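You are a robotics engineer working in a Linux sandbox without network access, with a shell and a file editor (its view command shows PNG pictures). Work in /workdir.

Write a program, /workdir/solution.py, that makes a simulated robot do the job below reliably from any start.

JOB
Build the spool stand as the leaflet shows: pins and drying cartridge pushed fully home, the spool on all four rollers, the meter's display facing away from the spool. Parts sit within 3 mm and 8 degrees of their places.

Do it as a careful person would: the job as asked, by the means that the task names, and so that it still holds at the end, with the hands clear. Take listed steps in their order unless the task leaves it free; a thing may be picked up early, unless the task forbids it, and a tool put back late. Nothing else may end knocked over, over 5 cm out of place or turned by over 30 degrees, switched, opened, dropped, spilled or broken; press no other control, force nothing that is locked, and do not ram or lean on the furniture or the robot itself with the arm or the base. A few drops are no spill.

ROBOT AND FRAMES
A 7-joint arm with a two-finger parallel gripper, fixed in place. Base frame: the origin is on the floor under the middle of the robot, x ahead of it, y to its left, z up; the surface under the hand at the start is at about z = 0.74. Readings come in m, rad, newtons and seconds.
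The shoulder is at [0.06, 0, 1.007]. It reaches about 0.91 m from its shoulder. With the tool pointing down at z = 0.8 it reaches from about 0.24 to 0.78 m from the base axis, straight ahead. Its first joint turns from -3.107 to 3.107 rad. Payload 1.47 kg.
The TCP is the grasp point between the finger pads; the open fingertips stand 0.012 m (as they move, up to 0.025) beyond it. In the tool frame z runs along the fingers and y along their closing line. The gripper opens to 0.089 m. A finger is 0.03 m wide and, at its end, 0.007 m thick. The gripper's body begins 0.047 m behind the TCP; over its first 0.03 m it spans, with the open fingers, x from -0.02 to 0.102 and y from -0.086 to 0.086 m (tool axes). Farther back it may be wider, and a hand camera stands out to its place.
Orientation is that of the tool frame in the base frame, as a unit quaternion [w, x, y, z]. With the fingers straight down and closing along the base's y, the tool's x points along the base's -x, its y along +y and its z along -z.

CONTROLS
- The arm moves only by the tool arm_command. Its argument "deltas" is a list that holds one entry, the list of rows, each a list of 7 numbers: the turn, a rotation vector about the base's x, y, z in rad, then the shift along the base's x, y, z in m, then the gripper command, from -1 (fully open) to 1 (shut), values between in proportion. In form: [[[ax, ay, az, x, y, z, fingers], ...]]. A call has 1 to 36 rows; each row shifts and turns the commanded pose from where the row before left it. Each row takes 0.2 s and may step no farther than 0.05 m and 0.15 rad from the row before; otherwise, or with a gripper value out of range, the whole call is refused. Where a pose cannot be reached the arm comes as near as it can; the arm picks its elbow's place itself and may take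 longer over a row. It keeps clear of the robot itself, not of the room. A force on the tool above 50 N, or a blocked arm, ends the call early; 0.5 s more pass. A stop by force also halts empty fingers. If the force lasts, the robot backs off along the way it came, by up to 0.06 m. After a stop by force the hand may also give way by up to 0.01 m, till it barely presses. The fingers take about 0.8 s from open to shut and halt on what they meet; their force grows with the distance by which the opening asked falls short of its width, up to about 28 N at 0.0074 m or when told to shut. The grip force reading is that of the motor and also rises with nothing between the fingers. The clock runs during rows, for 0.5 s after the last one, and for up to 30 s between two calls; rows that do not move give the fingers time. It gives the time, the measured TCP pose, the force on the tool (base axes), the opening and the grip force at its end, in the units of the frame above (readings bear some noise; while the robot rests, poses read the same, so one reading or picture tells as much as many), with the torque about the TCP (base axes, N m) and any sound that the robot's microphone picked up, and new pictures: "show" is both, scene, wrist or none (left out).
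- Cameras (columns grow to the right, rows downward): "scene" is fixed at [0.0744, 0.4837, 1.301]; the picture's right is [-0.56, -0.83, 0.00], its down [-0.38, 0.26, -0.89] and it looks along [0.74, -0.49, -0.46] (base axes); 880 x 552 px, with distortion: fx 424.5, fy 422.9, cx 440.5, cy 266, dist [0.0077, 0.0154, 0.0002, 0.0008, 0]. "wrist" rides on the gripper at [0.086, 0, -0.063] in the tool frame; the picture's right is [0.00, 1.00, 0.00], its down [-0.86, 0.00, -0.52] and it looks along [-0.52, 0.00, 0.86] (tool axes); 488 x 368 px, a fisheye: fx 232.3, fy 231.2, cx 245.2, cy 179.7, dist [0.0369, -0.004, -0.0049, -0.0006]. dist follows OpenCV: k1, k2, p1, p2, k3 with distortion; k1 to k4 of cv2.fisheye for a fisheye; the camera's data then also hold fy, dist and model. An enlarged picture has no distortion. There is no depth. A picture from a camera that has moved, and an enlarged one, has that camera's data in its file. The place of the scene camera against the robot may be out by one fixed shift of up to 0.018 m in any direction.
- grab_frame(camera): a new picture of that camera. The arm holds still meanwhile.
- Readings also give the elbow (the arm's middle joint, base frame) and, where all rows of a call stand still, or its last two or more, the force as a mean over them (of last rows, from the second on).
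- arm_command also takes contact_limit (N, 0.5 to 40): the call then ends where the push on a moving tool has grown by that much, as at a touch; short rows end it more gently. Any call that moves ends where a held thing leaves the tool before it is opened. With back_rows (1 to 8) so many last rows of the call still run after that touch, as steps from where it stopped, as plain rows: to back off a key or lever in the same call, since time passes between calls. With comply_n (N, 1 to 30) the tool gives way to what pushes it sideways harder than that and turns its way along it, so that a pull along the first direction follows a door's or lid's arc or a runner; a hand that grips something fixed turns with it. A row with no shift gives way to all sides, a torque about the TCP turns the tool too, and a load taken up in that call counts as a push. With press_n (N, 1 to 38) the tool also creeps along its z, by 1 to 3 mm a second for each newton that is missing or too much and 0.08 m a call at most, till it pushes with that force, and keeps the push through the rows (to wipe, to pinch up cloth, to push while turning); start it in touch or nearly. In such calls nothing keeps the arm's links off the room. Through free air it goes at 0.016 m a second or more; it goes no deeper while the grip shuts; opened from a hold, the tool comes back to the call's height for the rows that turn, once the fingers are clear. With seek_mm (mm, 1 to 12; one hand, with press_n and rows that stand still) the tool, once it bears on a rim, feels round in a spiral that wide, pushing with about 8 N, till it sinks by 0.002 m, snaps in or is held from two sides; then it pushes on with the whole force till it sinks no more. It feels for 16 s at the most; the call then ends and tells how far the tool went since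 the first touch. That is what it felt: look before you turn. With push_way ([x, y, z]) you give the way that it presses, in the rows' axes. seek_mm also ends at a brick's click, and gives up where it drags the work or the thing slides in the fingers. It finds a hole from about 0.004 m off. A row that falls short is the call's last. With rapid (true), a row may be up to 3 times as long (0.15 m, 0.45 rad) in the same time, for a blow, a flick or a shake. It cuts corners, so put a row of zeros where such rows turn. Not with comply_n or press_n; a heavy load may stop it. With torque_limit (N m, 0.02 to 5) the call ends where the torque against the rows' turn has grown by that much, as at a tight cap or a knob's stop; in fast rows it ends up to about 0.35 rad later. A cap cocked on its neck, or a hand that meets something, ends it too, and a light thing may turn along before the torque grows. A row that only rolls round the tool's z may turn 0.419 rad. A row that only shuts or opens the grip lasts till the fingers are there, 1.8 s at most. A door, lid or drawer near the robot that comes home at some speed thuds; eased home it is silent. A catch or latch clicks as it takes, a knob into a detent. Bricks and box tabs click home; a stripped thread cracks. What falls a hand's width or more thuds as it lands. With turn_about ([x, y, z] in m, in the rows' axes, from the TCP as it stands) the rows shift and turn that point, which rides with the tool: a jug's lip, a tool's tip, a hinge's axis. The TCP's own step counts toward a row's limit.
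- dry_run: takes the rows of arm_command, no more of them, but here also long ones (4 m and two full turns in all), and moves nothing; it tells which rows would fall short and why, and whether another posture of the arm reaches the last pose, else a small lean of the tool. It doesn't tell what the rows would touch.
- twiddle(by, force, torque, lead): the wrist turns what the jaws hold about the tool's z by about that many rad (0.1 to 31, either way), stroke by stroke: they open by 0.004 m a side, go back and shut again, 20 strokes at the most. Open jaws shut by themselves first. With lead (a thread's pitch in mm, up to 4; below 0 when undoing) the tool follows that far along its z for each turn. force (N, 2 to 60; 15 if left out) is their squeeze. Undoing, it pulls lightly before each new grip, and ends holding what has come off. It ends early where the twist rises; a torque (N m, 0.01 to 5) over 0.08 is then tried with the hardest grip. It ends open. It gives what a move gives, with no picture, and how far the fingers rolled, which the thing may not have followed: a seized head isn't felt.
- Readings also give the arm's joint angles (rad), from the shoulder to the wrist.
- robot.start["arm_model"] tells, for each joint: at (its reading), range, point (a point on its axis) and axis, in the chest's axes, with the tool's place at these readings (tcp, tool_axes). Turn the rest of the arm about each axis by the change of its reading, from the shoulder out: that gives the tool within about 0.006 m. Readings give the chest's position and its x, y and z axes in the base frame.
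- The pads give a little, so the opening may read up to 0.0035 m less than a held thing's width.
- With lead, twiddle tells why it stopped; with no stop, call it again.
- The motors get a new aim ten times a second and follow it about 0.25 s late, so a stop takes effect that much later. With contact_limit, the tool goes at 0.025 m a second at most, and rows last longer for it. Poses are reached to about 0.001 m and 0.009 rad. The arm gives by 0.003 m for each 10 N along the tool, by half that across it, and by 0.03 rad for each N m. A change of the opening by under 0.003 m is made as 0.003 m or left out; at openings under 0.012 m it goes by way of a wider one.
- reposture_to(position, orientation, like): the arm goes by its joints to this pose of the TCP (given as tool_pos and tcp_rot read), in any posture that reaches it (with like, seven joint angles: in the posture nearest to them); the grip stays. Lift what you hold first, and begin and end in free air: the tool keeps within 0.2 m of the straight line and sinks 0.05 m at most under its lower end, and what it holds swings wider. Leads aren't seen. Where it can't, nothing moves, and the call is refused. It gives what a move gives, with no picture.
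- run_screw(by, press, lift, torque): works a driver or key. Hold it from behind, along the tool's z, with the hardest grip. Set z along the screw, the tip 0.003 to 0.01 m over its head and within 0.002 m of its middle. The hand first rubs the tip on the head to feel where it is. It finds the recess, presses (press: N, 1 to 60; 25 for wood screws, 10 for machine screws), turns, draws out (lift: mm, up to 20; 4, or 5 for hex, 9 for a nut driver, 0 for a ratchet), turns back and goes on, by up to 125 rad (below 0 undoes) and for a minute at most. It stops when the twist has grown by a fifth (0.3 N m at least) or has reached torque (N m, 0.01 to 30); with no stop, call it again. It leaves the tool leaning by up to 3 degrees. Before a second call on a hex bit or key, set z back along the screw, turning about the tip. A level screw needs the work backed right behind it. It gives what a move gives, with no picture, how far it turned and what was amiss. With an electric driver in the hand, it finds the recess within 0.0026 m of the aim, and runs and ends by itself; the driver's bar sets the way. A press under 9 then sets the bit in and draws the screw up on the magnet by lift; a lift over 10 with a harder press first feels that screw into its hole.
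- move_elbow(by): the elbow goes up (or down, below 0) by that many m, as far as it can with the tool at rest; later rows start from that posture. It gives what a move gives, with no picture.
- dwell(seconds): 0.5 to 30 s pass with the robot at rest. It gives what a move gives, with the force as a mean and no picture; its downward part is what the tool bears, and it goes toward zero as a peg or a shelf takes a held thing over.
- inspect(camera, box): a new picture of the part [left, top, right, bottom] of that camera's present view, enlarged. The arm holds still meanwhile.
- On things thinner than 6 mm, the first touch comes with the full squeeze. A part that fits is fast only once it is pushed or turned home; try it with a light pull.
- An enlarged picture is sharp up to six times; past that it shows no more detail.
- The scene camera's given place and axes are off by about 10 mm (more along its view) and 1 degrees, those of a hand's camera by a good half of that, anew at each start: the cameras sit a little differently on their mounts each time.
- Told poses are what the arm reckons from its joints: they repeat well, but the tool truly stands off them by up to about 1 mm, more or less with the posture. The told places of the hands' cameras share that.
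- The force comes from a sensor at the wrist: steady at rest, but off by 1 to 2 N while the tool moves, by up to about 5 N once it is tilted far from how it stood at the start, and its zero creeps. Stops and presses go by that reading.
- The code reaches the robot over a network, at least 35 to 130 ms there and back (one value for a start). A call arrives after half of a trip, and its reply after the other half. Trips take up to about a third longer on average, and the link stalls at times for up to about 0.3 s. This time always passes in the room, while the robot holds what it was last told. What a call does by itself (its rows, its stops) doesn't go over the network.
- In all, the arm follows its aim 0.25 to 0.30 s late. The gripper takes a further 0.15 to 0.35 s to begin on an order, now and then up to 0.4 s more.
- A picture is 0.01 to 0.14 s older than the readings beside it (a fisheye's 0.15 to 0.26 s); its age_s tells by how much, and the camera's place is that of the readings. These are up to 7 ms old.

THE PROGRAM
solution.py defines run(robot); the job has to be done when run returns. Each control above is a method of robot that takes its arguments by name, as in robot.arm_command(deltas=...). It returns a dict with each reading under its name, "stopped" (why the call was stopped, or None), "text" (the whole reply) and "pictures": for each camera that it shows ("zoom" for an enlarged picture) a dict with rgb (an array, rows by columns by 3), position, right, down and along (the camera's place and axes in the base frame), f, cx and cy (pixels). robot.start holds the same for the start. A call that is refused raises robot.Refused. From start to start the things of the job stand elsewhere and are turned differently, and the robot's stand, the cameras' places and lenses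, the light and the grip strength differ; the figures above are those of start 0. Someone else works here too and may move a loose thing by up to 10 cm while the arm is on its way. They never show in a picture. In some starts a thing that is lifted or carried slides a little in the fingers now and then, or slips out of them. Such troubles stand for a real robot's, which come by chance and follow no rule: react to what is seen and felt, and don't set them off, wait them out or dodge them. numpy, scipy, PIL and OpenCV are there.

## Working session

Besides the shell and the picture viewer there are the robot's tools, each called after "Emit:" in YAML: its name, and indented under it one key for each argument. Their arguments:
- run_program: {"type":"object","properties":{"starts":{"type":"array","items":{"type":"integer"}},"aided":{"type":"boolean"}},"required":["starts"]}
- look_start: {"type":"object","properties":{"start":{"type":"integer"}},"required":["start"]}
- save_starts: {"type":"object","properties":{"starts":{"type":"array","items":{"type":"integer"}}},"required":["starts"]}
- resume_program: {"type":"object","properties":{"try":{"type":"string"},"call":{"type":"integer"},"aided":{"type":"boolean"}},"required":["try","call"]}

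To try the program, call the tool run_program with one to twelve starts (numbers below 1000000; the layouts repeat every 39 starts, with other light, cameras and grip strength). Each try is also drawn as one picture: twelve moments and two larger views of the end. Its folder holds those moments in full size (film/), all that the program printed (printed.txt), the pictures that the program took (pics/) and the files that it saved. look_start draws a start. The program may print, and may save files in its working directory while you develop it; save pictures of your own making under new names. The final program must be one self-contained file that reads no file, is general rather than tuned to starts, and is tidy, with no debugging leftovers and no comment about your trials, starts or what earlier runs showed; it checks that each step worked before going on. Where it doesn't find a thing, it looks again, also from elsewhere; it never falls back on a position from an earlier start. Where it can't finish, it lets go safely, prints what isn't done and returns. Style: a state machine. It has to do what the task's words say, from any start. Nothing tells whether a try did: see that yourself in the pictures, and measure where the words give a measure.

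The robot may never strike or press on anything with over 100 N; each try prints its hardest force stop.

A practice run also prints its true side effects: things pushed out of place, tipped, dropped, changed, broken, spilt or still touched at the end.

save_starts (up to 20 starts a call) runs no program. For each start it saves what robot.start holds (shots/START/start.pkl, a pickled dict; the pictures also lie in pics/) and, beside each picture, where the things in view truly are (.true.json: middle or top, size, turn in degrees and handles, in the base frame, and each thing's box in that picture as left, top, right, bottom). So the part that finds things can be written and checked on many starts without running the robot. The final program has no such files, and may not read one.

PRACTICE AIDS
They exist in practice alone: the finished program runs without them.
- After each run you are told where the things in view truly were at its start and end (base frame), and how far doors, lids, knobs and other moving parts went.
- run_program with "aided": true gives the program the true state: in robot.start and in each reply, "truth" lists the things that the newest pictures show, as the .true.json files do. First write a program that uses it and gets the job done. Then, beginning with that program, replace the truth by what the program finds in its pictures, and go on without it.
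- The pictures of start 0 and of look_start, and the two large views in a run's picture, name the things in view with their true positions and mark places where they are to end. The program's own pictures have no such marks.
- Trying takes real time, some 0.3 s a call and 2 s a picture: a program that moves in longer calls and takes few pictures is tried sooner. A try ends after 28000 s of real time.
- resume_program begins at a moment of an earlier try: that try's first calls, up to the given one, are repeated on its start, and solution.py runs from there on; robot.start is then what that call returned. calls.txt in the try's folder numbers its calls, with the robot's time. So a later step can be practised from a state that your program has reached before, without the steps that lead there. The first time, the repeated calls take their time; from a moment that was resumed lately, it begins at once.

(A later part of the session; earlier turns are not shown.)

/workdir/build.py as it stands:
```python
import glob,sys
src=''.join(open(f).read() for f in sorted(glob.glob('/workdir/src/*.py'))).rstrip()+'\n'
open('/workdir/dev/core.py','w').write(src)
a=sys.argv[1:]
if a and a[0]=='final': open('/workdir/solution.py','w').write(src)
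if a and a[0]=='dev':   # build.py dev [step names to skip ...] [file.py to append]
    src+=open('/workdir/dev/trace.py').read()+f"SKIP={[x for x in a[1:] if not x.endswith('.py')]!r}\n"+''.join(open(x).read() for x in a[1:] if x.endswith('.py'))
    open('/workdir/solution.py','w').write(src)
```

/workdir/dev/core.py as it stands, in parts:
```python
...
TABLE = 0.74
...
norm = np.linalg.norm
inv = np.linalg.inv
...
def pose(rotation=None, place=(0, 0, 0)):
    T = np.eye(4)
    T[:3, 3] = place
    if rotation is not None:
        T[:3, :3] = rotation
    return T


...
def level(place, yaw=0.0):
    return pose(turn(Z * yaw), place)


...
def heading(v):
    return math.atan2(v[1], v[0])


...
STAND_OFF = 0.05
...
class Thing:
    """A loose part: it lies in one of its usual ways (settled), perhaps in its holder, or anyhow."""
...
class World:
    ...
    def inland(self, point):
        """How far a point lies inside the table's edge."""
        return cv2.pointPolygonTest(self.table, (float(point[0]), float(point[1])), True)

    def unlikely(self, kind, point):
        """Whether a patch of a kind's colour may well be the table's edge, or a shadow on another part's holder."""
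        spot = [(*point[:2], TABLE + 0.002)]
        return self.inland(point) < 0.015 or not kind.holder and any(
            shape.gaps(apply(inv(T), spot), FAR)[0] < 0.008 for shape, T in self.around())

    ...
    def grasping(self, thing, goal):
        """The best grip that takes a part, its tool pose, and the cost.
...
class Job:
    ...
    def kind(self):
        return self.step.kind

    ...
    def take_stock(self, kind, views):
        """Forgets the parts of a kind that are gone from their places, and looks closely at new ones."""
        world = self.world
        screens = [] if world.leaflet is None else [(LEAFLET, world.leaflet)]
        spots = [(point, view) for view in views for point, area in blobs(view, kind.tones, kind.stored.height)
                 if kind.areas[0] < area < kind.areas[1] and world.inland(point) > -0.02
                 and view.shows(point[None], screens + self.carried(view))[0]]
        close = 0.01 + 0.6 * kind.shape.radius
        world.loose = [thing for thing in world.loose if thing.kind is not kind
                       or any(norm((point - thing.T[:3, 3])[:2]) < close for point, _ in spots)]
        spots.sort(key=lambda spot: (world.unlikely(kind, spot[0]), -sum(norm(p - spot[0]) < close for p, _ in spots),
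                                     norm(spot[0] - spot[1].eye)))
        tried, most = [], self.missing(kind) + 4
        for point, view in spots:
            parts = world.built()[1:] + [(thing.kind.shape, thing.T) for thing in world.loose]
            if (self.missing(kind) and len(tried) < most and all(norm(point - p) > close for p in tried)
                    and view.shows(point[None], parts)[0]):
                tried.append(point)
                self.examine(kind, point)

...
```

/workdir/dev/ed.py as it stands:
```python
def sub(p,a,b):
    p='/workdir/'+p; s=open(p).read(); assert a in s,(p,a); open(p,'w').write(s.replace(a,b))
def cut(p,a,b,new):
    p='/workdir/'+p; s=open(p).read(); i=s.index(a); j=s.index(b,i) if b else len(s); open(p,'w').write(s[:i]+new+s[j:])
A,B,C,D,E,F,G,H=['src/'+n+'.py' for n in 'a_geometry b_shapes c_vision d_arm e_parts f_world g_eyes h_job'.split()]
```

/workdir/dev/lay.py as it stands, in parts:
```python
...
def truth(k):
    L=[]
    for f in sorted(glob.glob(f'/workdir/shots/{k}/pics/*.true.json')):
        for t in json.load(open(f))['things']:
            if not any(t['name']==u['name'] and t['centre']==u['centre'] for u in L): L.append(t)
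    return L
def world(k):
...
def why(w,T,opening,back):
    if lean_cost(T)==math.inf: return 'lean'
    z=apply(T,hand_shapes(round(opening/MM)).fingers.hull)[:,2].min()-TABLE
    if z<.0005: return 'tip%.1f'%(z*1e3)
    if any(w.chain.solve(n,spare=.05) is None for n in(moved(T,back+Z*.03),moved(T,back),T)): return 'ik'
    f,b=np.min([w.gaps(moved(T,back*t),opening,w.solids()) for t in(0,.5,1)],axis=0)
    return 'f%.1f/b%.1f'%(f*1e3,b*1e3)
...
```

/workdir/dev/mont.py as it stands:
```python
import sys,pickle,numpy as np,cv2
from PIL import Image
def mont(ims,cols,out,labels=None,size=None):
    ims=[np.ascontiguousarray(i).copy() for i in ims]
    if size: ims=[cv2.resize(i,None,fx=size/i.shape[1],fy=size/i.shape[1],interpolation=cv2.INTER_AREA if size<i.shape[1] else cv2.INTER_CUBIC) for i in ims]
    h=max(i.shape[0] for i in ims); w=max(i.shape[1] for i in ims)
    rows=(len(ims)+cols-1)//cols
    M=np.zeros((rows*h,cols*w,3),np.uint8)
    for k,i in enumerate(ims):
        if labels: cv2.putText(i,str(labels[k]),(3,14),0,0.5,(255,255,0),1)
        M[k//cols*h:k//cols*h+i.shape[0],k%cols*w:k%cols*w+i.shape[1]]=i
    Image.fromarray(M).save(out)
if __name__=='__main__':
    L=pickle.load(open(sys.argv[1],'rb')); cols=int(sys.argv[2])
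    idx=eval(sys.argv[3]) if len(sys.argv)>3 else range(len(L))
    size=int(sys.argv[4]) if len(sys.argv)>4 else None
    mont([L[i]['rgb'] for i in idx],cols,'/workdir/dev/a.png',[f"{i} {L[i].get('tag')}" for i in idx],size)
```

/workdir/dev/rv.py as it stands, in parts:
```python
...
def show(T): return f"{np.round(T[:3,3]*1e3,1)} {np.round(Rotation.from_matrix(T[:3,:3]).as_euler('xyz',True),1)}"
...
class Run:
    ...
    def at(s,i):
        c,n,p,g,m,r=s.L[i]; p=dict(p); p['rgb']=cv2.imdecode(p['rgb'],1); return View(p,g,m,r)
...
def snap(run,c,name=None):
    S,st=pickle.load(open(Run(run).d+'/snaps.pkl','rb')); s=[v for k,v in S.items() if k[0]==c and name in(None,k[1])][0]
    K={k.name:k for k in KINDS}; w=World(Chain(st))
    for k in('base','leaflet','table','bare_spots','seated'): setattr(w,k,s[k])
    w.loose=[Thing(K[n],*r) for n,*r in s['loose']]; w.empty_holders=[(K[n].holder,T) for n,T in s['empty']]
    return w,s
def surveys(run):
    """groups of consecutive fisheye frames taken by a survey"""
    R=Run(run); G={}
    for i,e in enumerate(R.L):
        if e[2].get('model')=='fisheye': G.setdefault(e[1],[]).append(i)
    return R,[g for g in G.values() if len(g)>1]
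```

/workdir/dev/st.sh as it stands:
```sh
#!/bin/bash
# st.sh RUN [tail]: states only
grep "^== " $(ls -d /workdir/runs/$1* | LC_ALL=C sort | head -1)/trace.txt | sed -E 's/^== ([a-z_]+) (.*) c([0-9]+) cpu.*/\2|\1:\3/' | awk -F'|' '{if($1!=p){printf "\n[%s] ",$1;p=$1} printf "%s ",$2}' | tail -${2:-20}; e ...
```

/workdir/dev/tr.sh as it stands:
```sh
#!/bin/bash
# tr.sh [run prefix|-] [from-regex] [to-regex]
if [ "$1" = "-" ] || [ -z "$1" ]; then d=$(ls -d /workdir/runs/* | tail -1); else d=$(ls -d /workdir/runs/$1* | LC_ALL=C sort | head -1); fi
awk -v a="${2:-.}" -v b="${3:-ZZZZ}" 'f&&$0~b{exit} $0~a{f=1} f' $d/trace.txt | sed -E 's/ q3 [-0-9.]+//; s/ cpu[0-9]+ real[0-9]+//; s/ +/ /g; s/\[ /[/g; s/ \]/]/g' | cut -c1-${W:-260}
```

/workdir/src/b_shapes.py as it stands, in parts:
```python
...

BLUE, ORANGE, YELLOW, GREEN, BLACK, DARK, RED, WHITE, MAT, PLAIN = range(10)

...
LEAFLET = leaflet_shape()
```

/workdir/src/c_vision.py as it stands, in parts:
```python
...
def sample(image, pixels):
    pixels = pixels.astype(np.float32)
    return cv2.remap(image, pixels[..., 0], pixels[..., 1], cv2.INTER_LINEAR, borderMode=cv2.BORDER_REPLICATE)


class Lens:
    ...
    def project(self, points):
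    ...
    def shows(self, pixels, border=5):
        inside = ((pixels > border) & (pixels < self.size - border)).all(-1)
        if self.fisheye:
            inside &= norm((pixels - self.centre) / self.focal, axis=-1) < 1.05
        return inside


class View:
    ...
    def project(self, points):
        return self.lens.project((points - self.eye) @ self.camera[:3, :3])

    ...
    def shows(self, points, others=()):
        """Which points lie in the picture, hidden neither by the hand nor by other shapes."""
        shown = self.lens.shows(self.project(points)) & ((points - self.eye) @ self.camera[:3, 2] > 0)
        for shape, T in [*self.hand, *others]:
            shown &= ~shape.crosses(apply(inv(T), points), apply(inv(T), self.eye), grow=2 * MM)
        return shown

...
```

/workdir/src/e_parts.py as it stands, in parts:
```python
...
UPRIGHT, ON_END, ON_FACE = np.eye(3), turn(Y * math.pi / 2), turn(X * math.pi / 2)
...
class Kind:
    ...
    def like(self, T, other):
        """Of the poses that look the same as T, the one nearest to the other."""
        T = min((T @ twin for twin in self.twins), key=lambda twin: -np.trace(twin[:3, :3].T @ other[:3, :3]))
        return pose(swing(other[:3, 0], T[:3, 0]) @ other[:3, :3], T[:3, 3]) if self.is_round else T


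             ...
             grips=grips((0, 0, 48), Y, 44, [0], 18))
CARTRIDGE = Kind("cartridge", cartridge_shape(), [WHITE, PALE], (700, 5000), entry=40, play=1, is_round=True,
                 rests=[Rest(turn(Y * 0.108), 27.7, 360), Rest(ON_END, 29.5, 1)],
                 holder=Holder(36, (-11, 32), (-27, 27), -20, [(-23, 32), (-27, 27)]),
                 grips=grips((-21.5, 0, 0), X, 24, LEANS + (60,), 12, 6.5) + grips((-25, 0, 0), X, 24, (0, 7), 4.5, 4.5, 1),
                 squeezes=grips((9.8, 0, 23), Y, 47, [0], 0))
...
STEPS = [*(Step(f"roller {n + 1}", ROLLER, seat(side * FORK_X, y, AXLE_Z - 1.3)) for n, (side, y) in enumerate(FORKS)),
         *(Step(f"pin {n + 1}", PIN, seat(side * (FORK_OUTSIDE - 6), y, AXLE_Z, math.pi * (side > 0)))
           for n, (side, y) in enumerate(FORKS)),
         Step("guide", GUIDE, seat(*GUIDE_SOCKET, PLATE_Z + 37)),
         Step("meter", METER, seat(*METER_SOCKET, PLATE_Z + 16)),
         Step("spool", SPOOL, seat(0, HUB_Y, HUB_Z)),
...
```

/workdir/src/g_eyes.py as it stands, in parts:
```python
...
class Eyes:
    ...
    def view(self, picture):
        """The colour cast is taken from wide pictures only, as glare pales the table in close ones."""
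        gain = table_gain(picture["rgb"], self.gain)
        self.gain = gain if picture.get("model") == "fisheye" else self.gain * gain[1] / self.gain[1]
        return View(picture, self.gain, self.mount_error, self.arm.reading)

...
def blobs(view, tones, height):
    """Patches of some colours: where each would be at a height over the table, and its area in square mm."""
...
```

```bash
cd /workdir; sed -i 's/RED, WHITE, MAT, PLAIN = range(10)/RED, WHITE, PALE, MAT, PLAIN = range(11)/' src/b_shapes.py; python3 build.py dev; cd dev; cat > t36.py <<'E'
from lay import *
import os
def rank(views,w,kind,p0,tones):
    screens=[(LEAFLET,w.leaflet)]
    spots=[(p,v,a) for v in views for p,a in blobs(v,tones,kind.stored.height) if kind.areas[0]<a<kind.areas[1] and w.inland(p)>-.02 and v.shows(p[None],screens)[0]]
    close=.01+.6*kind.shape.radius
    spots.sort(key=lambda s:(w.unlikely(kind,s[0]),-sum(norm(p-s[0])<close for p,*_ in spots),norm(s[0]-s[1].eye)))
    return [(round(norm((p-p0)[:2])*1e3),round(a)) for p,v,a in spots]
for d in sorted(glob.glob('/workdir/runs/02[7-9]*')+glob.glob('/workdir/runs/03*')):
    n=d.split('/')[-1]; k=int(n.split('start')[1])%39
    R,G=surveys(n); S,_=pickle.load(open(d+'/snaps.pkl','rb')); c=[key for key in S if key[1]=='choose'][0]; w,s=snap(n,*c)
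    p0=np.array([t for t in truth(k) if 'drying' in t['name']][0]['centre'])
    g=[g for g in G if len(g)>=3][0]; V=[R.at(i) for i in g]
    print(n,rank(V,w,CARTRIDGE,p0,[WHITE,PALE]))
R,G=surveys('030_start33'); w,s=snap('030_start33',361,'survey')
for g in G[-9:][:3]: print(rank([R.at(i) for i in g],w,CARTRIDGE,np.array([.611,.456,.769]),[WHITE,PALE]))
E
python3 t36.py
```

```text
027_start0 [(5, 2554), (2, 2209), (406, 981), (131, 763), (127, 765), (251, 3116), (8, 2017), (306, 899), (346, 1920)]
027_start14 [(3, 2208), (8, 2237)]
027_start22 [(7, 2378), (2, 2305), (180, 1136), (8, 2444)]
027_start5 [(1, 2237), (8, 2020), (17, 2384), (456, 2185)]
028_start19 [(7, 2411), (4, 2220), (14, 2373)]Traceback (most recent call last):
    m, n = a.shape[-2:]
    ^^^^
ValueError: not enough values to unpack (expected 2, got 0)

During handling of the above exception, another exception occurred:

Traceback (most recent call last):
  File "/workdir/dev/t36.py", line 14, in <module>
    print(n,rank(V,w,CARTRIDGE,p0,[WHITE,PALE]))
            ~~~~^^^^^^^^^^^^^^^^^^^^^^^^^^^^^^^
  File "/workdir/dev/t36.py", line 5, in rank
    spots=[(p,v,a) for v in views for p,a in blobs(v,tones,kind.stored.height) if kind.areas[0]<a<kind.areas[1] and w.inland(p)>-.02 and v.shows(p[None],screens)[0]]
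                                                                                                                                         ~~~~~~~^^^^^^^^^^^^^^^^^
  File "/workdir/dev/core.py", line 409, in shows
    shown &= ~shape.crosses(apply(inv(T), points), apply(inv(T), self.eye), grow=2 * MM)
                                  ~~~^^^
numpy.linalg.LinAlgError: 0-dimensional array given. Array must be at least two-dimensional
```

```bash
cd /workdir/dev; sed -i 's/screens=\[(LEAFLET,w.leaflet)\]/screens=[] if w.leaflet is None else [(LEAFLET,w.leaflet)]/' t36.py; python3 t36.py | tail -n +6; cd ..; for d in runs/02[7-9]* runs/03*; do echo "$d $(grep leaflet $d/trace.txt | head -3 | tr -s ' ' | tr '\n' ' ')"; done
```

```text
028_start21 [(11, 2248), (5, 2283), (142, 1757), (124, 1750), (120, 3597), (5, 2612), (216, 861), (126, 2672), (217, 1201)]
028_start22 [(5, 2443), (2, 2304), (9, 2426)]
028_start33 [(171, 2592), (494, 1971), (381, 2071)]
028_start36 [(4, 2237), (8, 2403), (9, 2226), (511, 1826), (137, 3001)]
028_start37 [(3, 2247), (6, 2503), (14, 2239), (559, 2459), (264, 800)]
029_start0 [(5, 2555), (2, 2281), (405, 1062), (131, 715), (127, 758), (251, 2893), (7, 2079), (303, 990), (345, 1695)]
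029_start19 [(6, 2347), (4, 2220), (14, 2445)]
029_start21 [(12, 2307), (5, 2367), (143, 1779), (123, 1080), (120, 3513), (5, 2616), (129, 2293), (349, 945)]
029_start33 [(6, 2341), (5, 2049), (126, 1980), (116, 998), (112, 4018), (118, 1044), (16, 1963), (115, 1811), (400, 1818), (494, 1952), (378, 1386)]
029_start36 [(346, 744), (4, 2288), (8, 2455), (9, 2224), (511, 1887)]
029_start37 [(160, 798), (3, 2187), (5, 2502), (14, 2187), (556, 2523), (275, 1386)]
030_start13 [(8, 2287), (4, 2251), (247, 747), (148, 896), (106, 2583), (107, 1196), (140, 998), (14, 2542), (642, 2169)]
030_start19 [(7, 2305), (4, 2289), (14, 2432)]
030_start28 [(164, 961), (4, 2239), (12, 2198), (317, 1086), (5, 2593), (404, 3887)]
030_start3 [(6, 2285), (2, 2139), (358, 861), (108, 2142)]
030_start33 [(6, 2291), (194, 1143), (4, 2089), (125, 1912), (114, 871), (110, 4084), (16, 2018), (116, 1709), (494, 2057), (381, 2130)]
030_start8 [(2, 2311), (7, 2435), (192, 747), (11, 2406), (551, 1142), (389, 1042)]
[(325, 859), (352, 812), (4, 2474), (5, 2320), (135, 1150), (207, 2238), (136, 1191), (183, 4041), (199, 2250), (351, 1894), (508, 957)]
[(4, 2435), (133, 727), (25, 709), (174, 3715), (6, 2229), (213, 2394), (130, 943), (134, 2776), (109, 1433), (632, 1740)]
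[(319, 914), (353, 806), (4, 2497), (2, 2358), (136, 1161), (206, 2385), (182, 3977), (3, 2373), (116, 728), (218, 3338), (129, 1209), (205, 3064), (436, 4669)]
runs/027_start0  leaflet [730. 50. 740.] [ 0. 0. -90.]  leaflet [730. 50. 740.] [ 0. 0. -90.]  leaflet [730. 50. 740.] [ 0. 0. -90.] 
runs/027_start14  leaflet [540. 690. 740.] [ 0. 0. -52.]  leaflet [540. 690. 740.] [ 0. 0. -52.]  leaflet [540. 690. 740.] [ 0. 0. -52.] 
runs/027_start22  leaflet [640. 570. 740.] [ 0. 0. -34.]  leaflet [640. 570. 740.] [ 0. 0. -34.]  leaflet [640. 570. 740.] [ 0. 0. -34.] 
runs/027_start5  leaflet [590. 510. 740.] [ 0. 0. -44.]  leaflet [590. 510. 740.] [ 0. 0. -44.] 
runs/028_start19  leaflet [620. 560. 740.] [ 0. 0. -42.] 
runs/028_start21  leaflet None  leaflet [160. 500. 740.] [ 0. 0. -50.]  leaflet [160. 500. 740.] [ 0. 0. -50.] 
runs/028_start22  leaflet [640. 570. 740.] [ 0. 0. -34.]  leaflet [640. 570. 740.] [ 0. 0. -36.]  leaflet [640. 570. 740.] [ 0. 0. -36.] 
runs/028_start33  leaflet [580. 180. 740.] [ 0. 0. -58.]  leaflet [580. 180. 740.] [ 0. 0. -56.] 
runs/028_start36  leaflet [660. 640. 740.] [ 0. 0. -36.]  leaflet [610. 680. 740.] [ 0. 0. -40.]  leaflet [630. 660. 740.] [ 0. 0. -38.] 
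runs/028_start37  leaflet [610. 610. 740.] [ 0. 0. -48.]  leaflet [610. 610. 740.] [ 0. 0. -48.]  leaflet [620. 600. 740.] [ 0. 0. -48.] 
runs/029_start0  leaflet [730. 50. 740.] [ 0. 0. -90.] 
runs/029_start19  leaflet [610. 560. 740.] [ 0. 0. -42.]  leaflet [610. 560. 740.] [ 0. 0. -42.]  leaflet [610. 560. 740.] [ 0. 0. -42.] 
runs/029_start21  leaflet [610. 500. 740.] [ 0. 0. -50.]  leaflet [610. 490. 740.] [ 0. 0. -50.] 
runs/029_start33  leaflet [690. 550. 740.] [ 0. 0. -40.]  leaflet [690. 550. 740.] [ 0. 0. -40.]  leaflet [690. 550. 740.] [ 0. 0. -40.] 
runs/029_start36  leaflet [640. 640. 740.] [ 0. 0. -38.]  leaflet [640. 640. 740.] [ 0. 0. -38.] 
runs/029_start37  leaflet [610. 600. 740.] [ 0. 0. -48.]  leaflet [610. 600. 740.] [ 0. 0. -48.]  leaflet [610. 600. 740.] [ 0. 0. -48.] 
runs/030_start13  leaflet [670. 500. 740.] [ 0. 0. -50.]  leaflet [670. 500. 740.] [ 0. 0. -50.]  leaflet [660. 510. 740.] [ 0. 0. -50.] 
runs/030_start19  leaflet [610. 560. 740.] [ 0. 0. -42.]  leaflet [610. 560. 740.] [ 0. 0. -42.] 
runs/030_start28  leaflet [460. 700. 740.] [ 0. 0. -40.]  leaflet [460. 700. 740.] [ 0. 0. -40.]  leaflet [460. 700. 740.] [ 0. 0. -40.] 
runs/030_start3  leaflet [730. -10. 740.] [ 0. 0. -90.]  leaflet [730. -10. 740.] [ 0. 0. -90.]  leaflet [730. -20. 740.] [ 0. 0. -90.] 
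runs/030_start33  leaflet [690. 550. 740.] [ 0. 0. -40.]  leaflet [690. 550. 740.] [ 0. 0. -40.]  leaflet [690. 550. 740.] [ 0. 0. -40.] 
runs/030_start8  leaflet [680. 550. 740.] [ 0. 0. -56.]  leaflet [960. 50. 740.] [ 0. 0. -140.]  leaflet [680. 550. 740.] [ 0. 0. -56.] 
```

```bash
cd /workdir; cat > dev/e1.py <<'E'
from ed import *
sub(E,'[WHITE, PALE], (700, 5000)','[WHITE, PALE], (1200, 3800)')
sub(H,'''        spots.sort(key=lambda spot: (world.unlikely(kind, spot[0]), -sum(norm(p - spot[0]) < close for p, _ in spots),
                                     norm(spot[0] - spot[1].eye)))
''','''        witnesses = [len({view for other, view in spots if norm(other - point) < close}) for point, _ in spots]
        ranks = [(world.unlikely(kind, point), -n, norm(point - view.eye)) for (point, view), n in zip(spots, witnesses)]
''')
sub(H,'''        for point, view in spots:
            parts =''','''        for point, view in (spots[n] for n in sorted(range(len(spots)), key=ranks.__getitem__)):
            parts =''')
E
PYTHONPATH=dev python3 dev/e1.py; python3 build.py dev; cd dev; sed -i 's/-sum(norm(p-s\[0\])<close for p,\*_ in spots)/-len({v for p,v,_ in spots if norm(p-s[0])<close})/' t36.py; python3 - <<'E'
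s=open('t36.py').read().replace("spots.sort(key=","spots=sorted(spots,key=");open('t36.py','w').write(s)
E
python3 t36.py | cut -c1-100
```

```text
027_start0 [(5, 2554), (2, 2209), (8, 2017), (251, 3116), (346, 1920)]
027_start14 [(3, 2208), (8, 2237)]
027_start22 [(7, 2378), (2, 2305), (8, 2444)]
027_start5 [(1, 2237), (8, 2020), (17, 2384), (456, 2185)]
028_start19 [(7, 2411), (4, 2220), (14, 2373)]
028_start21 [(11, 2248), (5, 2283), (5, 2612), (126, 2672), (142, 1757), (120, 3597), (124, 1750), (
028_start22 [(5, 2443), (2, 2304), (9, 2426)]
028_start33 [(171, 2592), (494, 1971), (381, 2071)]
028_start36 [(4, 2237), (8, 2403), (9, 2226), (511, 1826), (137, 3001)]
028_start37 [(3, 2247), (6, 2503), (14, 2239), (559, 2459)]
029_start0 [(5, 2555), (2, 2281), (7, 2079), (251, 2893), (345, 1695)]
029_start19 [(6, 2347), (4, 2220), (14, 2445)]
029_start21 [(12, 2307), (5, 2367), (5, 2616), (129, 2293), (143, 1779), (120, 3513)]
029_start33 [(6, 2341), (5, 2049), (16, 1963), (126, 1980), (115, 1811), (400, 1818), (494, 1952), (
029_start36 [(4, 2288), (8, 2455), (9, 2224), (511, 1887)]
029_start37 [(3, 2187), (5, 2502), (14, 2187), (556, 2523), (275, 1386)]
030_start13 [(8, 2287), (4, 2251), (14, 2542), (106, 2583), (642, 2169)]
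030_start19 [(7, 2305), (4, 2289), (14, 2432)]
030_start28 [(4, 2239), (12, 2198), (5, 2593)]
030_start3 [(6, 2285), (2, 2139), (108, 2142)]
030_start33 [(6, 2291), (4, 2089), (16, 2018), (125, 1912), (116, 1709), (494, 2057), (381, 2130)]
030_start8 [(2, 2311), (7, 2435), (11, 2406)]
[(4, 2474), (5, 2320), (207, 2238), (199, 2250), (351, 1894)]
[(4, 2435), (6, 2229), (174, 3715), (213, 2394), (134, 2776), (109, 1433), (632, 1740)]
[(4, 2497), (2, 2358), (206, 2385), (3, 2373), (218, 3338), (205, 3064), (129, 1209)]
```

```bash
cd /workdir/dev; cat mc.py; cat > t37.py <<'E'
from lay import *
from collections import Counter
def report(w,th,step):
    goal=w.goal(step); g,T,c=w.grasping(th,goal); print('best',c,None if g is None else (g.width,g.opening,g.cost,show(T)))
    kind=th.kind; up=kind.like(th.T,level((0,0,0),heading(th.T[:3,0])))
    for g in kind.grips:
        if g.opening-g.width>.006:
            R=[why(w,T,g.opening,-STAND_OFF*T[:3,2]) for T in sorted([up@t@g.T for t in kind.twins],key=lean_cost)[:2]]
            if any(r not in('lean',) for r in R): print('  ',round(g.width*1e3),show(g.T),R)
w,s=snap('030_start28',345,'choose'); th=w.loose[-1]; print(th.kind.name,show(th.T),show(inv(w.base)@th.T)); report(w,th,STEPS[9])
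w,s=snap('030_start33',449,'choose'); th=Thing(CARTRIDGE,level((.611,.456,.7695))@pose(ON_END),True); w.loose.append(th); report(w,th,STEPS[11])
E
python3 t37.py
```

```text
import sys,time; sys.path.insert(0,'/workdir/dev')
from lay import *
kind,N={k.name:k for k in KINDS}[sys.argv[1]],int(sys.argv[2]); nr=int(sys.argv[3]) if len(sys.argv)>3 else 9; span=float(sys.argv[4]) if len(sys.argv)>4 else 1
def scene(seed):
    rng=np.random.default_rng(seed)
    while 1:
        k=rng.integers(39); steps=[s for s in STEPS if s.kind is kind]; step=steps[rng.integers(len(steps))]
        try: w=upto(k,step)
        except IndexError: continue
        src=[t for t in world(k).loose if t.kind is kind]; a=src[rng.integers(len(src))].T[:3,3]; b=w.goal(step)[:3,3]
        p=apply(inv(w.base),a+rng.uniform(.1,1)*(b-a)+rng.normal(0,.025*span,3))*[1,1,0]; on=abs(p[0])<.055 and abs(p[1])<.095
        ri=rng.integers(min(len(kind.rests),nr)); r=kind.rests[ri]
        T=level(apply(w.base,p)+Z*(r.height+PLATE_Z*on)*MM,rng.uniform(0,6.3))@pose(r.rotation)
        if gap_between(kind.shape,moved(T,Z*.001),w.solids())>0: return w,step,Thing(kind,T,True),(int(ri),'on' if on else 'off'),(seed,int(k),int(ri),np.round(p[:2]*1e3).astype(int).tolist(),round(math.degrees(wrap(heading(T[:3,0])-heading(w.base[:3,0])))))
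def one(seed):
    w,step,th,key,info=scene(seed); t0=time.time()
    for n in range(5):
        w.loose.append(th); g,_,c=w.grasping(th,w.goal(step)); w.loose.remove(th)
        if g is None: out='none'; break
        if c<REGRASP: out=str(n); break
        best,least=None,2*REGRASP
        for thing,T in itertools.islice(w.layings(kind,inv(g.T),g.opening),40):
            if least>=REGRASP and (c:=w.grasping(thing,w.goal(step))[2])<least: best,least=thing,c
        th=best; out='stuck'
        if best is None: break
    return (*key,out),time.time()-t0,info
if __name__=='__main__':
    from multiprocessing import Pool
    R=Pool(2).map(one,range(N),1); print(sorted(Counter(r[0] for r in R).items()),'mean %.1f max %.1f s'%(np.mean([r[1] for r in R]),max(r[1] for r in R))); print([(r[0][2],*r[2]) for r in R if r[0][2] in('none','stuck')][:16])
meter [337.6 541.  758.4] [ -90.    -0.  -140.7] [ 57.5 -40.6  18.2] [-90.  -0.   5.]
best inf None
   32 [ 0.  -8.9 21.4] [180. -30.  90.] ['f-6.5/b-36.1']
   32 [ 0.  -8.9 21.4] [180.  30. -90.] ['f-6.6/b-9.1']
   32 [  0.  -22.1  20.9] [180. -38.  90.] ['f-2.8/b-9.1']
   32 [  0.  -22.1  20.9] [180.  38. -90.] ['f-2.3/b-3.2']
   32 [  0.  -23.1  18. ] [180. -45.  90.] ['f-2.6/b-4.1']
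   32 [  0.  -23.1  18. ] [180.  45. -90.] ['f-2.4/b-3.5']
   32 [  0.  -23.7  11.7] [180. -60.  90.] ['f-2.4/b-3.5']
   32 [  0.  -23.7  11.7] [180.  60. -90.] ['f-2.4/b-3.5']
   32 [  0.  -20.3   8.1] [180. -85.  90.] ['f-2.1/b-0.8']
   32 [  0.  -20.3   8.1] [180.  85. -90.] ['f-2.3/b-0.8']
best 4.13233241543115 (0.024, 0.036000000000000004, 0.0, '[612.4 452.  813.6] [180. -45. 110.]')
   24 [-41.4   0.    8.5] [180. -30.   0.] ['ik', 'ik']
   24 [-41.4   0.    8.5] [180.  30. 180.] ['ik', 'ik']
   24 [-44.1   0.    4.2] [180. -45.   0.] ['ik', 'ik']
   24 [-44.1   0.    4.2] [180.  45. 180.] ['ik', 'ik']
   24 [-44.8   0.   -1.6] [180. -60.   0.] ['ik', 'ik']
   24 [-44.8   0.   -1.6] [180.  60. 180.] ['ik', 'ik']
```

```bash
cd /workdir/dev; (for k in roller pin guide meter cartridge spool; do echo $k; timeout 1500 python3 mc.py $k 60; done > mc.out 2>&1 &) ; cd ..; dev/st.sh 030_start13 | cut -c1-2500
```

```text
[None] locate:0 calibrate:4 survey:16 choose:56 
[roller 1] draw_base:56 survey:65 choose:74 draw_base:74 choose:74 reach:74 grasp:78 carry:80 align:82 lower_in:85 lost:91 survey:93 survey:116 survey:144 choose:157 draw_base:157 choose:157 reach:157 grasp:161 carry:163 align:165 lower_in:168 carry:174 align:176 lower_in:179 lost:188 survey:190 choose:213 draw_base:213 choose:213 reach:213 grasp:217 carry:219 align:221 lower_in:224 lost:226 survey:228 choose:255 draw_base:255 choose:255 reach:255 grasp:259 carry:261 align:263 carry:266 lost:266 survey:268 choose:287 draw_base:287 choose:287 reach:287 grasp:291 survey:295 choose:326 draw_base:326 choose:326 reach:326 grasp:330 carry:332 align:334 lower_in:337 release:340 check:342 choose:343 
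[roller 2] reach:343 grasp:348 carry:350 lost:352 survey:354 survey:369 survey:384 choose:401 draw_base:401 choose:401 reach:401 grasp:405 carry:407 lost:413 survey:415 choose:434 draw_base:434 choose:434 reach:434 choose:438 reach:438 grasp:441 carry:443 set_down:443 survey:447 choose:466 draw_base:466 choose:466 reach:466 grasp:470 carry:472 align:476 lower_in:479 release:486 check:488 choose:489 reach:489 grasp:492 carry:494 align:496 carry:497 align:501 lower_in:504 release:514 check:516 survey:521 choose:541 draw_base:541 choose:541 survey:541 choose:560 draw_base:560 choose:560 survey:560 choose:579 draw_base:579 choose:579 survey:579 choose:604 draw_base:604 choose:604 survey:604 give_up:604 park:604 report:605 
```

```bash
cd /workdir; W=220 dev/tr.sh 030_start13 "== grasp roller 1" "== survey" | head -70
```

```text
== grasp roller 1 c78
 c79 t233 5 [487.8 193.5 775.9] e [-0.3 0.7 -0.5] 6 F [-0.1, -0.4, 0.5] w42.1/0 q7 1.0 
 c80 t234 1 [487.9 193.6 775.8] e [-0.2 0.8 -0.6] 6 F [0.2, -0.2, 0.6] w29.6/6 q7 1.0 
== carry roller 1 c80 held [-0. -0. 12.9] [-180. -0. 180.]
 c81 t241 28 [477.9 379.9 831.4] e [0.2 0.8 -0.3] 4 F [-0.1, -0.3, 0.3] w29.6/6 q7 -1.4 
 #34 sight_base base [500.9 371.5 739.9] [-0. 0. -53.2] d [-1. -0.2 -0.1 0.1 0.1 -0.2] m1.64 s0.79 c0.91 seen0.85 = 1.24
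== align roller 1 c82 held [-0. -0. 12.9] [-180. -0. 180.]
 #35 sight_held roller [477.1 379.6 819.5] [-0.1 0.1 -52.8] d [-0.8 -0.3 1. 3.9 3. 3.9] m1.11 s0.92 c0.78 seen0.92 = 1.31
 c84 t242 2 [476.5 380.2 822.9] e [-0.9 1. -0.5] 7 F [0.4, -0.1, 0.3] w29.6/5 q7 -1.4 
 #36 sight_held roller [475.6 379.8 811.] [-0.1 0.2 -52.8] d [-0.1 -0. -0. 1. 0.8 0.5] m1.21 s0.92 c0.79 seen0.92 = 1.31
 #37 sight_base base [500.9 371.5 740.] [0. -0. -53.1] d [-0.1 0. 0. 0.1 -0.2 1.1] m0.97 s0.79 c0.96 seen0.34 = 1.27
== lower_in roller 1 c85 held [0.3 -0.9 11.9] [-180. -0.4 179.7]
 c86 t244 3 [476.8 380.1 820.2] e [-0.6 0.8 -0.4] 6 F [0.1, -0.1, 0.5] w29.6/5 q7 -1.4 
 c87 t245 20 [476.7 380. 818.6] e [-0.7 0.7 -0.1] 8 F [-0.3, -0.5, 0.9] w29.6/6 q7 -1.4 STOP
 c88 t246 19 [476.8 380. 818.4] e [-0.6 0.7 0.] 8 F [-0.1, -0.1, 0.5] w29.6/5 q7 -1.4 STOP
 c89 t251 3 [476.6 379.6 797.9] e [-0.8 0.3 -20.5] 6 F [0.6, -0.4, 0.0] w29.3/4 q7 -1.4 STOP the tool went since the first touch: [-0.0005, -0.0006, -0.0201] stopped in row 3: it sank and bears again, or is held from two
 c90 t252 5 [477.1 379.9 797.4] e [0.5 0.3 0.] 0 F [0.3, -0.5, 0.8] w29.3/5 q7 -1.4 STOP
 c91 t254 6 [477.1 380.4 791.4] e [0.5 0.8 2.9] 3 F [-1.9, -2.2, 5.4] w29.3/4 q7 -1.4 
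== lost roller 1 c91 held [0.3 -0.9 11.9] [-180. -0.4 179.7]
 c92 t256 1 [477.1 380.3 791.4] e [0.5 0.7 2.9] 2 F [0.1, -0.1, 0.3] w42.1/0 q7 -1.4 
 c93 t257 2 [477.3 380. 819.1] e [0.7 0.4 0.6] 2 F [0.1, 0.0, 0.5] w42.1/0 q7 -1.4 
```

```bash
cd /workdir; W=200 dev/tr.sh 030_start13 "== carry roller 2 c472" "== survey roller 2 c541" | head -90
```

```text
== carry roller 2 c472 held [-0. 0. 12.9] [-180. -0. -0.]
 c473 t1420 24 [500.1 347. 832.2] e [-0.1 1.2 0.6] 6 F [0.1, -0.9, 0.4] w29.6/5 q7 -1.2 
 c475 t1422 2 [500.1 346. 832.3] e [-0.1 0.2 0.7] 6 F [-0.1, -1.0, 0.4] w29.6/5 q7 -1.4 
 #197 sight_base base [499.4 370.9 740.] [-0. 0. -53.1] d [-0.6 -0.2 0. 0.1 0.4 -33.1] m1.00 s0.80 c0.96 seen0.78 = 1.28
== align roller 2 c476 held [-0. 0. 12.9] [-180. -0. -0.]
 #198 sight_held roller [499.2 345.9 818.4] [-0.1 0.2 127.4] d [-0.9 -0.1 -1. 1.1 0.8 7.2] m0.94 s0.93 c0.76 seen0.92 = 1.31
 c478 t1424 2 [500.3 346.1 826.1] e [-0.3 0.5 0.5] 9 F [0.1, -0.9, 0.2] w29.6/5 q7 -1.4 
 #199 sight_held roller [499.3 346. 812.2] [-0.1 0.2 127.4] d [-0.1 -0. -0. 0.4 0.3 0.8] m1.22 s0.94 c0.77 seen0.92 = 1.33
 #200 sight_base base [499.4 370.8 740.1] [0. 0. -53.1] d [-0. -0.2 0.1 0.2 -0.2 -35.3] m0.45 s0.83 c0.97 seen0.25 = 1.31
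== lower_in roller 2 c479 held [0.6 -0.9 13.9] [-180. 0.1 -0.5]
 c480 t1425 3 [501.3 344.9 822.5] e [0.6 -0.6 -0.2] 5 F [-0.1, -0.8, 0.3] w29.6/5 q7 -1.4 
 c481 t1427 20 [501.1 345.1 820.1] e [0.4 -0.4 -0.1] 5 F [0.2, -0.7, 0.3] w29.3/5 q7 -1.4 STOP
 c482 t1428 19 [501.4 345.3 819.8] e [0.7 -0.2 0.1] 5 F [-0.1, -0.7, 0.3] w29.3/5 q7 -1.4 STOP
 c483 t1432 3 [500.7 345.1 803.] e [0. -0.4 -16.7] 5 F [-0.3, -0.8, 0.4] w29.3/5 q7 -1.4 STOP the tool went since the first touch: [-0.0009, -0.0005, -0.0168] stopped in row 3: it sank and bears again
 c484 t1433 6 [501.1 345.4 802.] e [0.4 0.3 0.] 0 F [0.3, -1.0, 0.2] w29.3/4 q7 -1.4 STOP
 c485 t1435 7 [501.1 346. 793.8] e [0.4 0.9 3.2] 5 F [-1.7, -1.5, 5.6] w29.3/4 q7 -1.4 
 #201 sight_base base [499.5 370.8 739.8] [0. -0. -53.2] d [0.2 0. -0.2 -0.3 -0.3 -1.] m0.16 s0.73 c0.58 seen0.07 = 1.01
 #202 sight_held roller [500.5 345.8 781.4] [-0.3 0.1 127.1] d [0.3 -0.2 1.5 0.8 0.6 0.1] m0.19 s0.50 c0.42 seen0.70 = 0.71
 #203 sight_held roller [499.6 346.6 784.8] [-0.3 -3.3 127.2] d [-0.2 0.2 4.9 20.1 15.2 2.7] m0.41 s0.49 c0.39 seen0.69 = 0.69
 #204 sight_held roller [495.3 351.7 796.] [-0.1 57.5 126.1] d [-11.2 14.3 11.9 -129.9 -98.1 -11.5] m0.94 s0.60 c0.60 seen0.92 = 0.90
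== release roller 2 c486 held [0.3 -0.7 12.4] [-180. 0.2 -0.5]
 c487 t1438 1 [500.9 346. 793.7] e [0.2 0.9 3.1] 3 F [-0.1, -0.9, 0.5] w42.1/0 q7 -1.4 
 c488 t1440 5 [500.7 345.2 840.7] e [0.3 0. 0.1] 3 F [0.0, -0.7, 0.2] w42.1/0 q7 -1.4 
== check roller 2 c488
 #205 sight_base base [499.6 370.9 740.1] [-0. 0. -53.1] d [0.1 0.1 0.1 0.2 0.6 0.9] m0.30 s0.72 c0.63 seen0.13 = 1.04
 #206 sight_fitted roller [500. 346.1 787.] [-0. -0.1 -51.9] d [0. 0.6 -7.3 -1.6 -1.2 21.6] m0.89 s0.38 c0.97 seen0.84 = 0.87
== choose roller 2 c489
== reach roller 2 c489
 c490 t1451 1 [500.6 345.3 840.7] e [0.2 0.1 0.1] 3 F [0.1, -0.7, 0.5] w42.1/0 q7 -1.4 
 c491 t1452 3 [500.2 346.4 850.2] e [0.3 0.2 0.3] 5 F [0.2, -0.8, 0.4] w42.1/0 q7 -1.4 
 #207 refit roller [498.5 348.6 790.7] [-0. -1. -49.2] d [-1.5 2.5 3.7 -12.8 -10. 47.] m0.73 s0.49 c0.99 seen0.87 = 0.98
== grasp roller 2 c492
 c493 t1456 5 [498.2 349.1 803.6] e [-0.1 0.3 -0.1] 5 F [0.3, -0.6, 0.4] w42.1/0 q7 -1.4 
 c494 t1457 1 [498.2 349.1 803.5] e [-0.1 0.3 -0.2] 5 F [0.3, -0.8, 0.4] w29.6/6 q7 -1.4 
== carry roller 2 c494 held [-0. 0. 12.9] [180. 0. 180.]
 c495 t1459 7 [500.3 345.6 832.1] e [0.4 0.1 0.4] 5 F [0.2, -0.5, 0.5] w29.6/5 q7 -1.4 
 #208 sight_base base [499.5 370.9 739.9] [-0. 0. -53.1] d [-0.1 0. -0.1 -0. 0.2 -0.] m1.56 s0.79 c0.96 seen0.78 = 1.27
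== align roller 2 c496 held [-0. 0. 12.9] [180. 0. 180.]
 #209 sight_held roller [500.6 345.7 819.2] [0.1 0.1 -53.1] d [0.3 0.1 0. -0.3 -0.2 -1.6] m0.14 s0.41 c0.15 seen0.97 = 0.48
 #210 sight_held roller [497.1 350.9 819.] [0.1 6.8 -53.5] d [-2.7 4.6 -0.2 37.7 28.4 -8.8] m0.31 s0.52 c0.23 seen0.96 = 0.63
 #211 sight_held roller [499.8 345.3 823.4] [0.2 -63.1 -53.1] d [-6.3 7.3 -0. -212.6 -159.8 2.1] m0.98 s0.87 c0.63 seen0.94 = 1.18
== carry roller 2 c497 held [0. -0.6 8.7] [179.9 63.2 179.8]
 c498 t1464 13 [504.7 339.5 825.2] e [0.3 0.2 0.7] 9 F [0.7, -0.8, 0.1] w29.6/5 q7 -2.4 
 c500 t1466 2 [505.2 338.6 822.6] e [0.8 -0.7 0.1] 3 F [0.7, -0.9, 0.3] w29.6/5 q7 -2.6 
 #212 sight_base base [500.2 371.4 740.2] [0. -0. -53.3] d [0.8 0.5 0.2 0.3 -0.5 -3.6] m1.47 s0.78 c1.00 seen0.66 = 1.28
== align roller 2 c501 held [0. -0.6 8.7] [179.9 63.2 179.8]
 #213 sight_held roller [500.7 344.5 819.1] [9.9 -0.8 -53.2] d [0. -0.3 0.4 -11.1 -8.3 0.1] m0.99 s0.89 c0.70 seen0.93 = 1.24
 c503 t1468 2 [504.9 340. 814.8] e [-0.1 0. -0.5] 4 F [0.4, -0.8, 0.2] w29.6/5 q7 -2.6 
 #214 sight_held roller [500.3 346. 811.5] [10. 0.1 -53.] d [-0. -0. 0.1 -0.5 -0.3 1.1] m1.32 s0.87 c0.71 seen0.93 = 1.23
 #215 sight_base base [500. 371.5 740.2] [0.1 -0. -53.4] d [-0.2 0.1 0.2 0.1 -1.5 -0.7] m1.38 s0.82 c1.00 seen0.46 = 1.32
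== lower_in roller 2 c504 held [0.3 -0.7 8.2] [179.4 64. 179.3]
 c505 t1469 3 [505.1 340. 811.5] e [0.4 -0.1 -0.7] 6 F [0.6, -1.0, -0.2] w29.6/5 q7 -2.6 
 c506 t1473 20 [504.2 341.2 791.8] e [-0.5 1.1 -0.] 4 F [0.3, 0.0, 1.9] w29.3/5 q7 -2.6 STOP
 c507 t1474 7 [504.1 340.8 791.3] e [-0.6 0.7 0.] 6 F [0.1, -0.5, -0.2] w29.3/5 q7 -2.6 STOP
 c508 t1476 6 [504.5 340.5 790.9] e [-0.2 0.4 -0.] 4 F [0.3, -0.6, 0.7] w29.3/6 q7 -2.6 STOP
 c509 t1478 7 [505.1 340. 782.9] e [0.4 -0.1 0.1] 9 F [0.4, -0.6, 1.0] w29.3/4 q7 -2.6 STOP stopped in row 7: the held thing left the tool; the commanded pose is now the measured one
 slip pic 216 None
 slip pic 217 None
 slip pic 218 None
 slip pic 219 None
 #220 sight_base base [500. 370.9 740.2] [0. -0. -53.4] d [-0. -0.6 0.2 0.1 -0.9 -0.7] m0.62 s0.63 c1.00 seen0.20 = 1.13
 #221 sight_held roller [500.8 345.6 779.7] [9.8 0.3 -53.] d [0.3 -0.4 0.1 -0.2 -0.1 -0.3] m0.11 s0.33 c0.30 seen0.69 = 0.48
 #222 sight_held roller [498.7 347.1 785.] [9.8 -3.9 -53.5] d [-1.9 1.2 5.7 -31.1 -23.3 -3.5] m0.19 s0.36 c0.37 seen0.81 = 0.54
 #223 sight_held roller [493.7 353.4 783.8] [13. -42.6 -62.1] d [-10.4 10.9 8.7 60. 45.2 11.5] m0.78 s0.44 c0.51 seen0.90 = 0.69
== release roller 2 c514 held [0.3 -0.7 8.2] [179.4 64. 179.3]
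 c515 t1481 1 [505.1 339.9 782.9] e [0.4 -0.2 0.1] 9 F [0.7, -1.2, 0.2] w42.1/0 q7 -2.6 
 c516 t1483 6 [529.2 301.5 804.6] e [0.9 -0.1 0.2] 9 F [0.7, -1.0, 0.4] w42.1/0 q7 -2.6 
== check roller 2 c516
 #224 sight_base base [500.1 370.9 740.2] [0.1 -0. -53.3] d [0.1 -0. 0.2 1.1 -1.6 1.3] m0.57 s0.87 c1.00 seen0.18 = 1.37
 #225 sight_fitted roller [501.5 345.7 786.] [0.1 0.5 -52.8] d [1.2 0.2 -2.3 7.6 5.7 9.2] m0.20 s0.39 c0.19 seen0.84 = 0.49
 c518 t1489 25 [521.7 360.3 904.] e [0.4 0.3 0.4] 7 F [0.4, -0.7, 0.2] w42.1/0 q7 0.0 
 #226 sight_base base [500.1 371.7 740.1] [-0.1 -0. -53.] d [-0. 0.8 0.1 -1.5 0.7 6.1] m0.84 s0.86 c1.00 seen0.28 = 1.36
 #227 sight_fitted roller [500.8 346.8 780.8] [-0.1 -0. -52.9] d [0.3 0.4 -7.5 0.5 0.4 0.8] m0.28 s0.51 c0.22 seen1.00 = 0.62
 c520 t1493 17 [479.4 359.6 903.4] e [0.9 0.1 -0.2] 7 F [0.5, -0.8, 0.3] w42.1/0 q7 -1.9 
 #228 sight_base base [500.6 370.7 740.1] [0. -0. -53.] d [0.5 -1. 0.1 0.5 -0.7 -0.6] m0.48 s0.91 c1.00 seen0.15 = 1.41
 #229 sight_fitted roller [501.2 345.9 797.] [0. -0.4 -53.1] d [0.3 0.7 -3.3 -5. -3.7 -1.2] m0.12 s0.20 c0.00 seen0.93 = 0.20
== survey roller 2 c521
 c522 t1499 21 [16.7 473.6 1093.9] e [0.9 -0. 0.1] 9 F [0.8, -1.1, 0.4] w42.1/0 q7 -0.5 
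 c524 t1501 2 [15.7 473.6 1093.] e [-0.1 0. -0.8] 5 F [0.7, -0.8, 0.5] w42.1/0 q7 -0.0 
 c526 t1504 9 [220.5 419.8 1094.] e [0.2 0.2 0.2] 9 F [0.7, -0.8, 0.4] w42.1/0 q7 0.0 
 c528 t1506 9 [380.7 281.7 1093.6] e [-0.1 -0.3 -0.2] 6 F [0.4, -0.6, 0.3] w42.1/0 q7 0.1 
 c530 t1509 9 [466. 88.6 1093.6] e [0.4 0.3 -0.2] 10 F [0.5, -0.8, 0.1] w42.1/0 q7 0.1 
 c532 t1511 9 [457.5 -123.4 1093.3] e [-0.1 -0.4 -0.5] 10 F [0.2, -0.7, 0.2] w42.1/0 q7 0.1 
 #230 find_base base [504.7 375.3 740.7] [0. -0. -53.6] d [14.4 -6. 0.7 -0.1 -0.4 7.8] m1.40 s0.76 c1.00 seen0.99 = 1.26
 leaflet [670. 500. 740.] [0. 0. -50.]
 c534 t1519 21 [485.2 433. 1093.5] e [-0.7 0.6 -0.3] 8 F [0.2, -0.6, 0.5] w42.1/0 q7 -0.6 
 c535 t1525 5 [516. 458.8 978.4] e [0.2 -0.2 -0.4] 8 F [0.2, -0.6, 0.5] w42.1/0 q7 -0.6 
 #236 sight_base base [501.5 371.1 740.1] [-0. -0. -53.1] d [-3.2 -4.2 0.1 -0.1 0. 7.8] m1.50 s0.80 c0.98 seen0.94 = 1.29
 c537 t1528 8 [482.3 352.2 977.9] e [-0.6 0.5 -0.9] 7 F [-0.1, -0.6, 0.2] w42.1/0 q7 0.1 
 c538 t1532 3 [482.5 352. 901.4] e [-0.4 0.3 -0.6] 7 F [0.3, -0.8, 0.4] w42.1/0 q7 0.0 
```

```bash
cd /workdir/dev; cat > t38.py <<'E'
from rv import *
R,G=surveys('030_start8'); w,s=snap('030_start8',321,'carry'); ims=[]
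G3=[g for g in G if len(g)>=3]
xs,ys=np.meshgrid(np.arange(.1,.7,.001),np.arange(.8,.2,-.001)); Pts=np.dstack([xs,ys,xs*0+TABLE+.004])
for g in (G3[0][1],G3[1][0],G3[1][2]):
    v=R.at(g); ims.append(np.clip(sample(v.rgb,v.project(Pts)),0,255).astype(np.uint8))
cv2.imwrite('a.png',np.hstack(ims)[...,::-1])
E
python3 t38.py && echo ok; cat mc.out
```

```text
ok
roller
```

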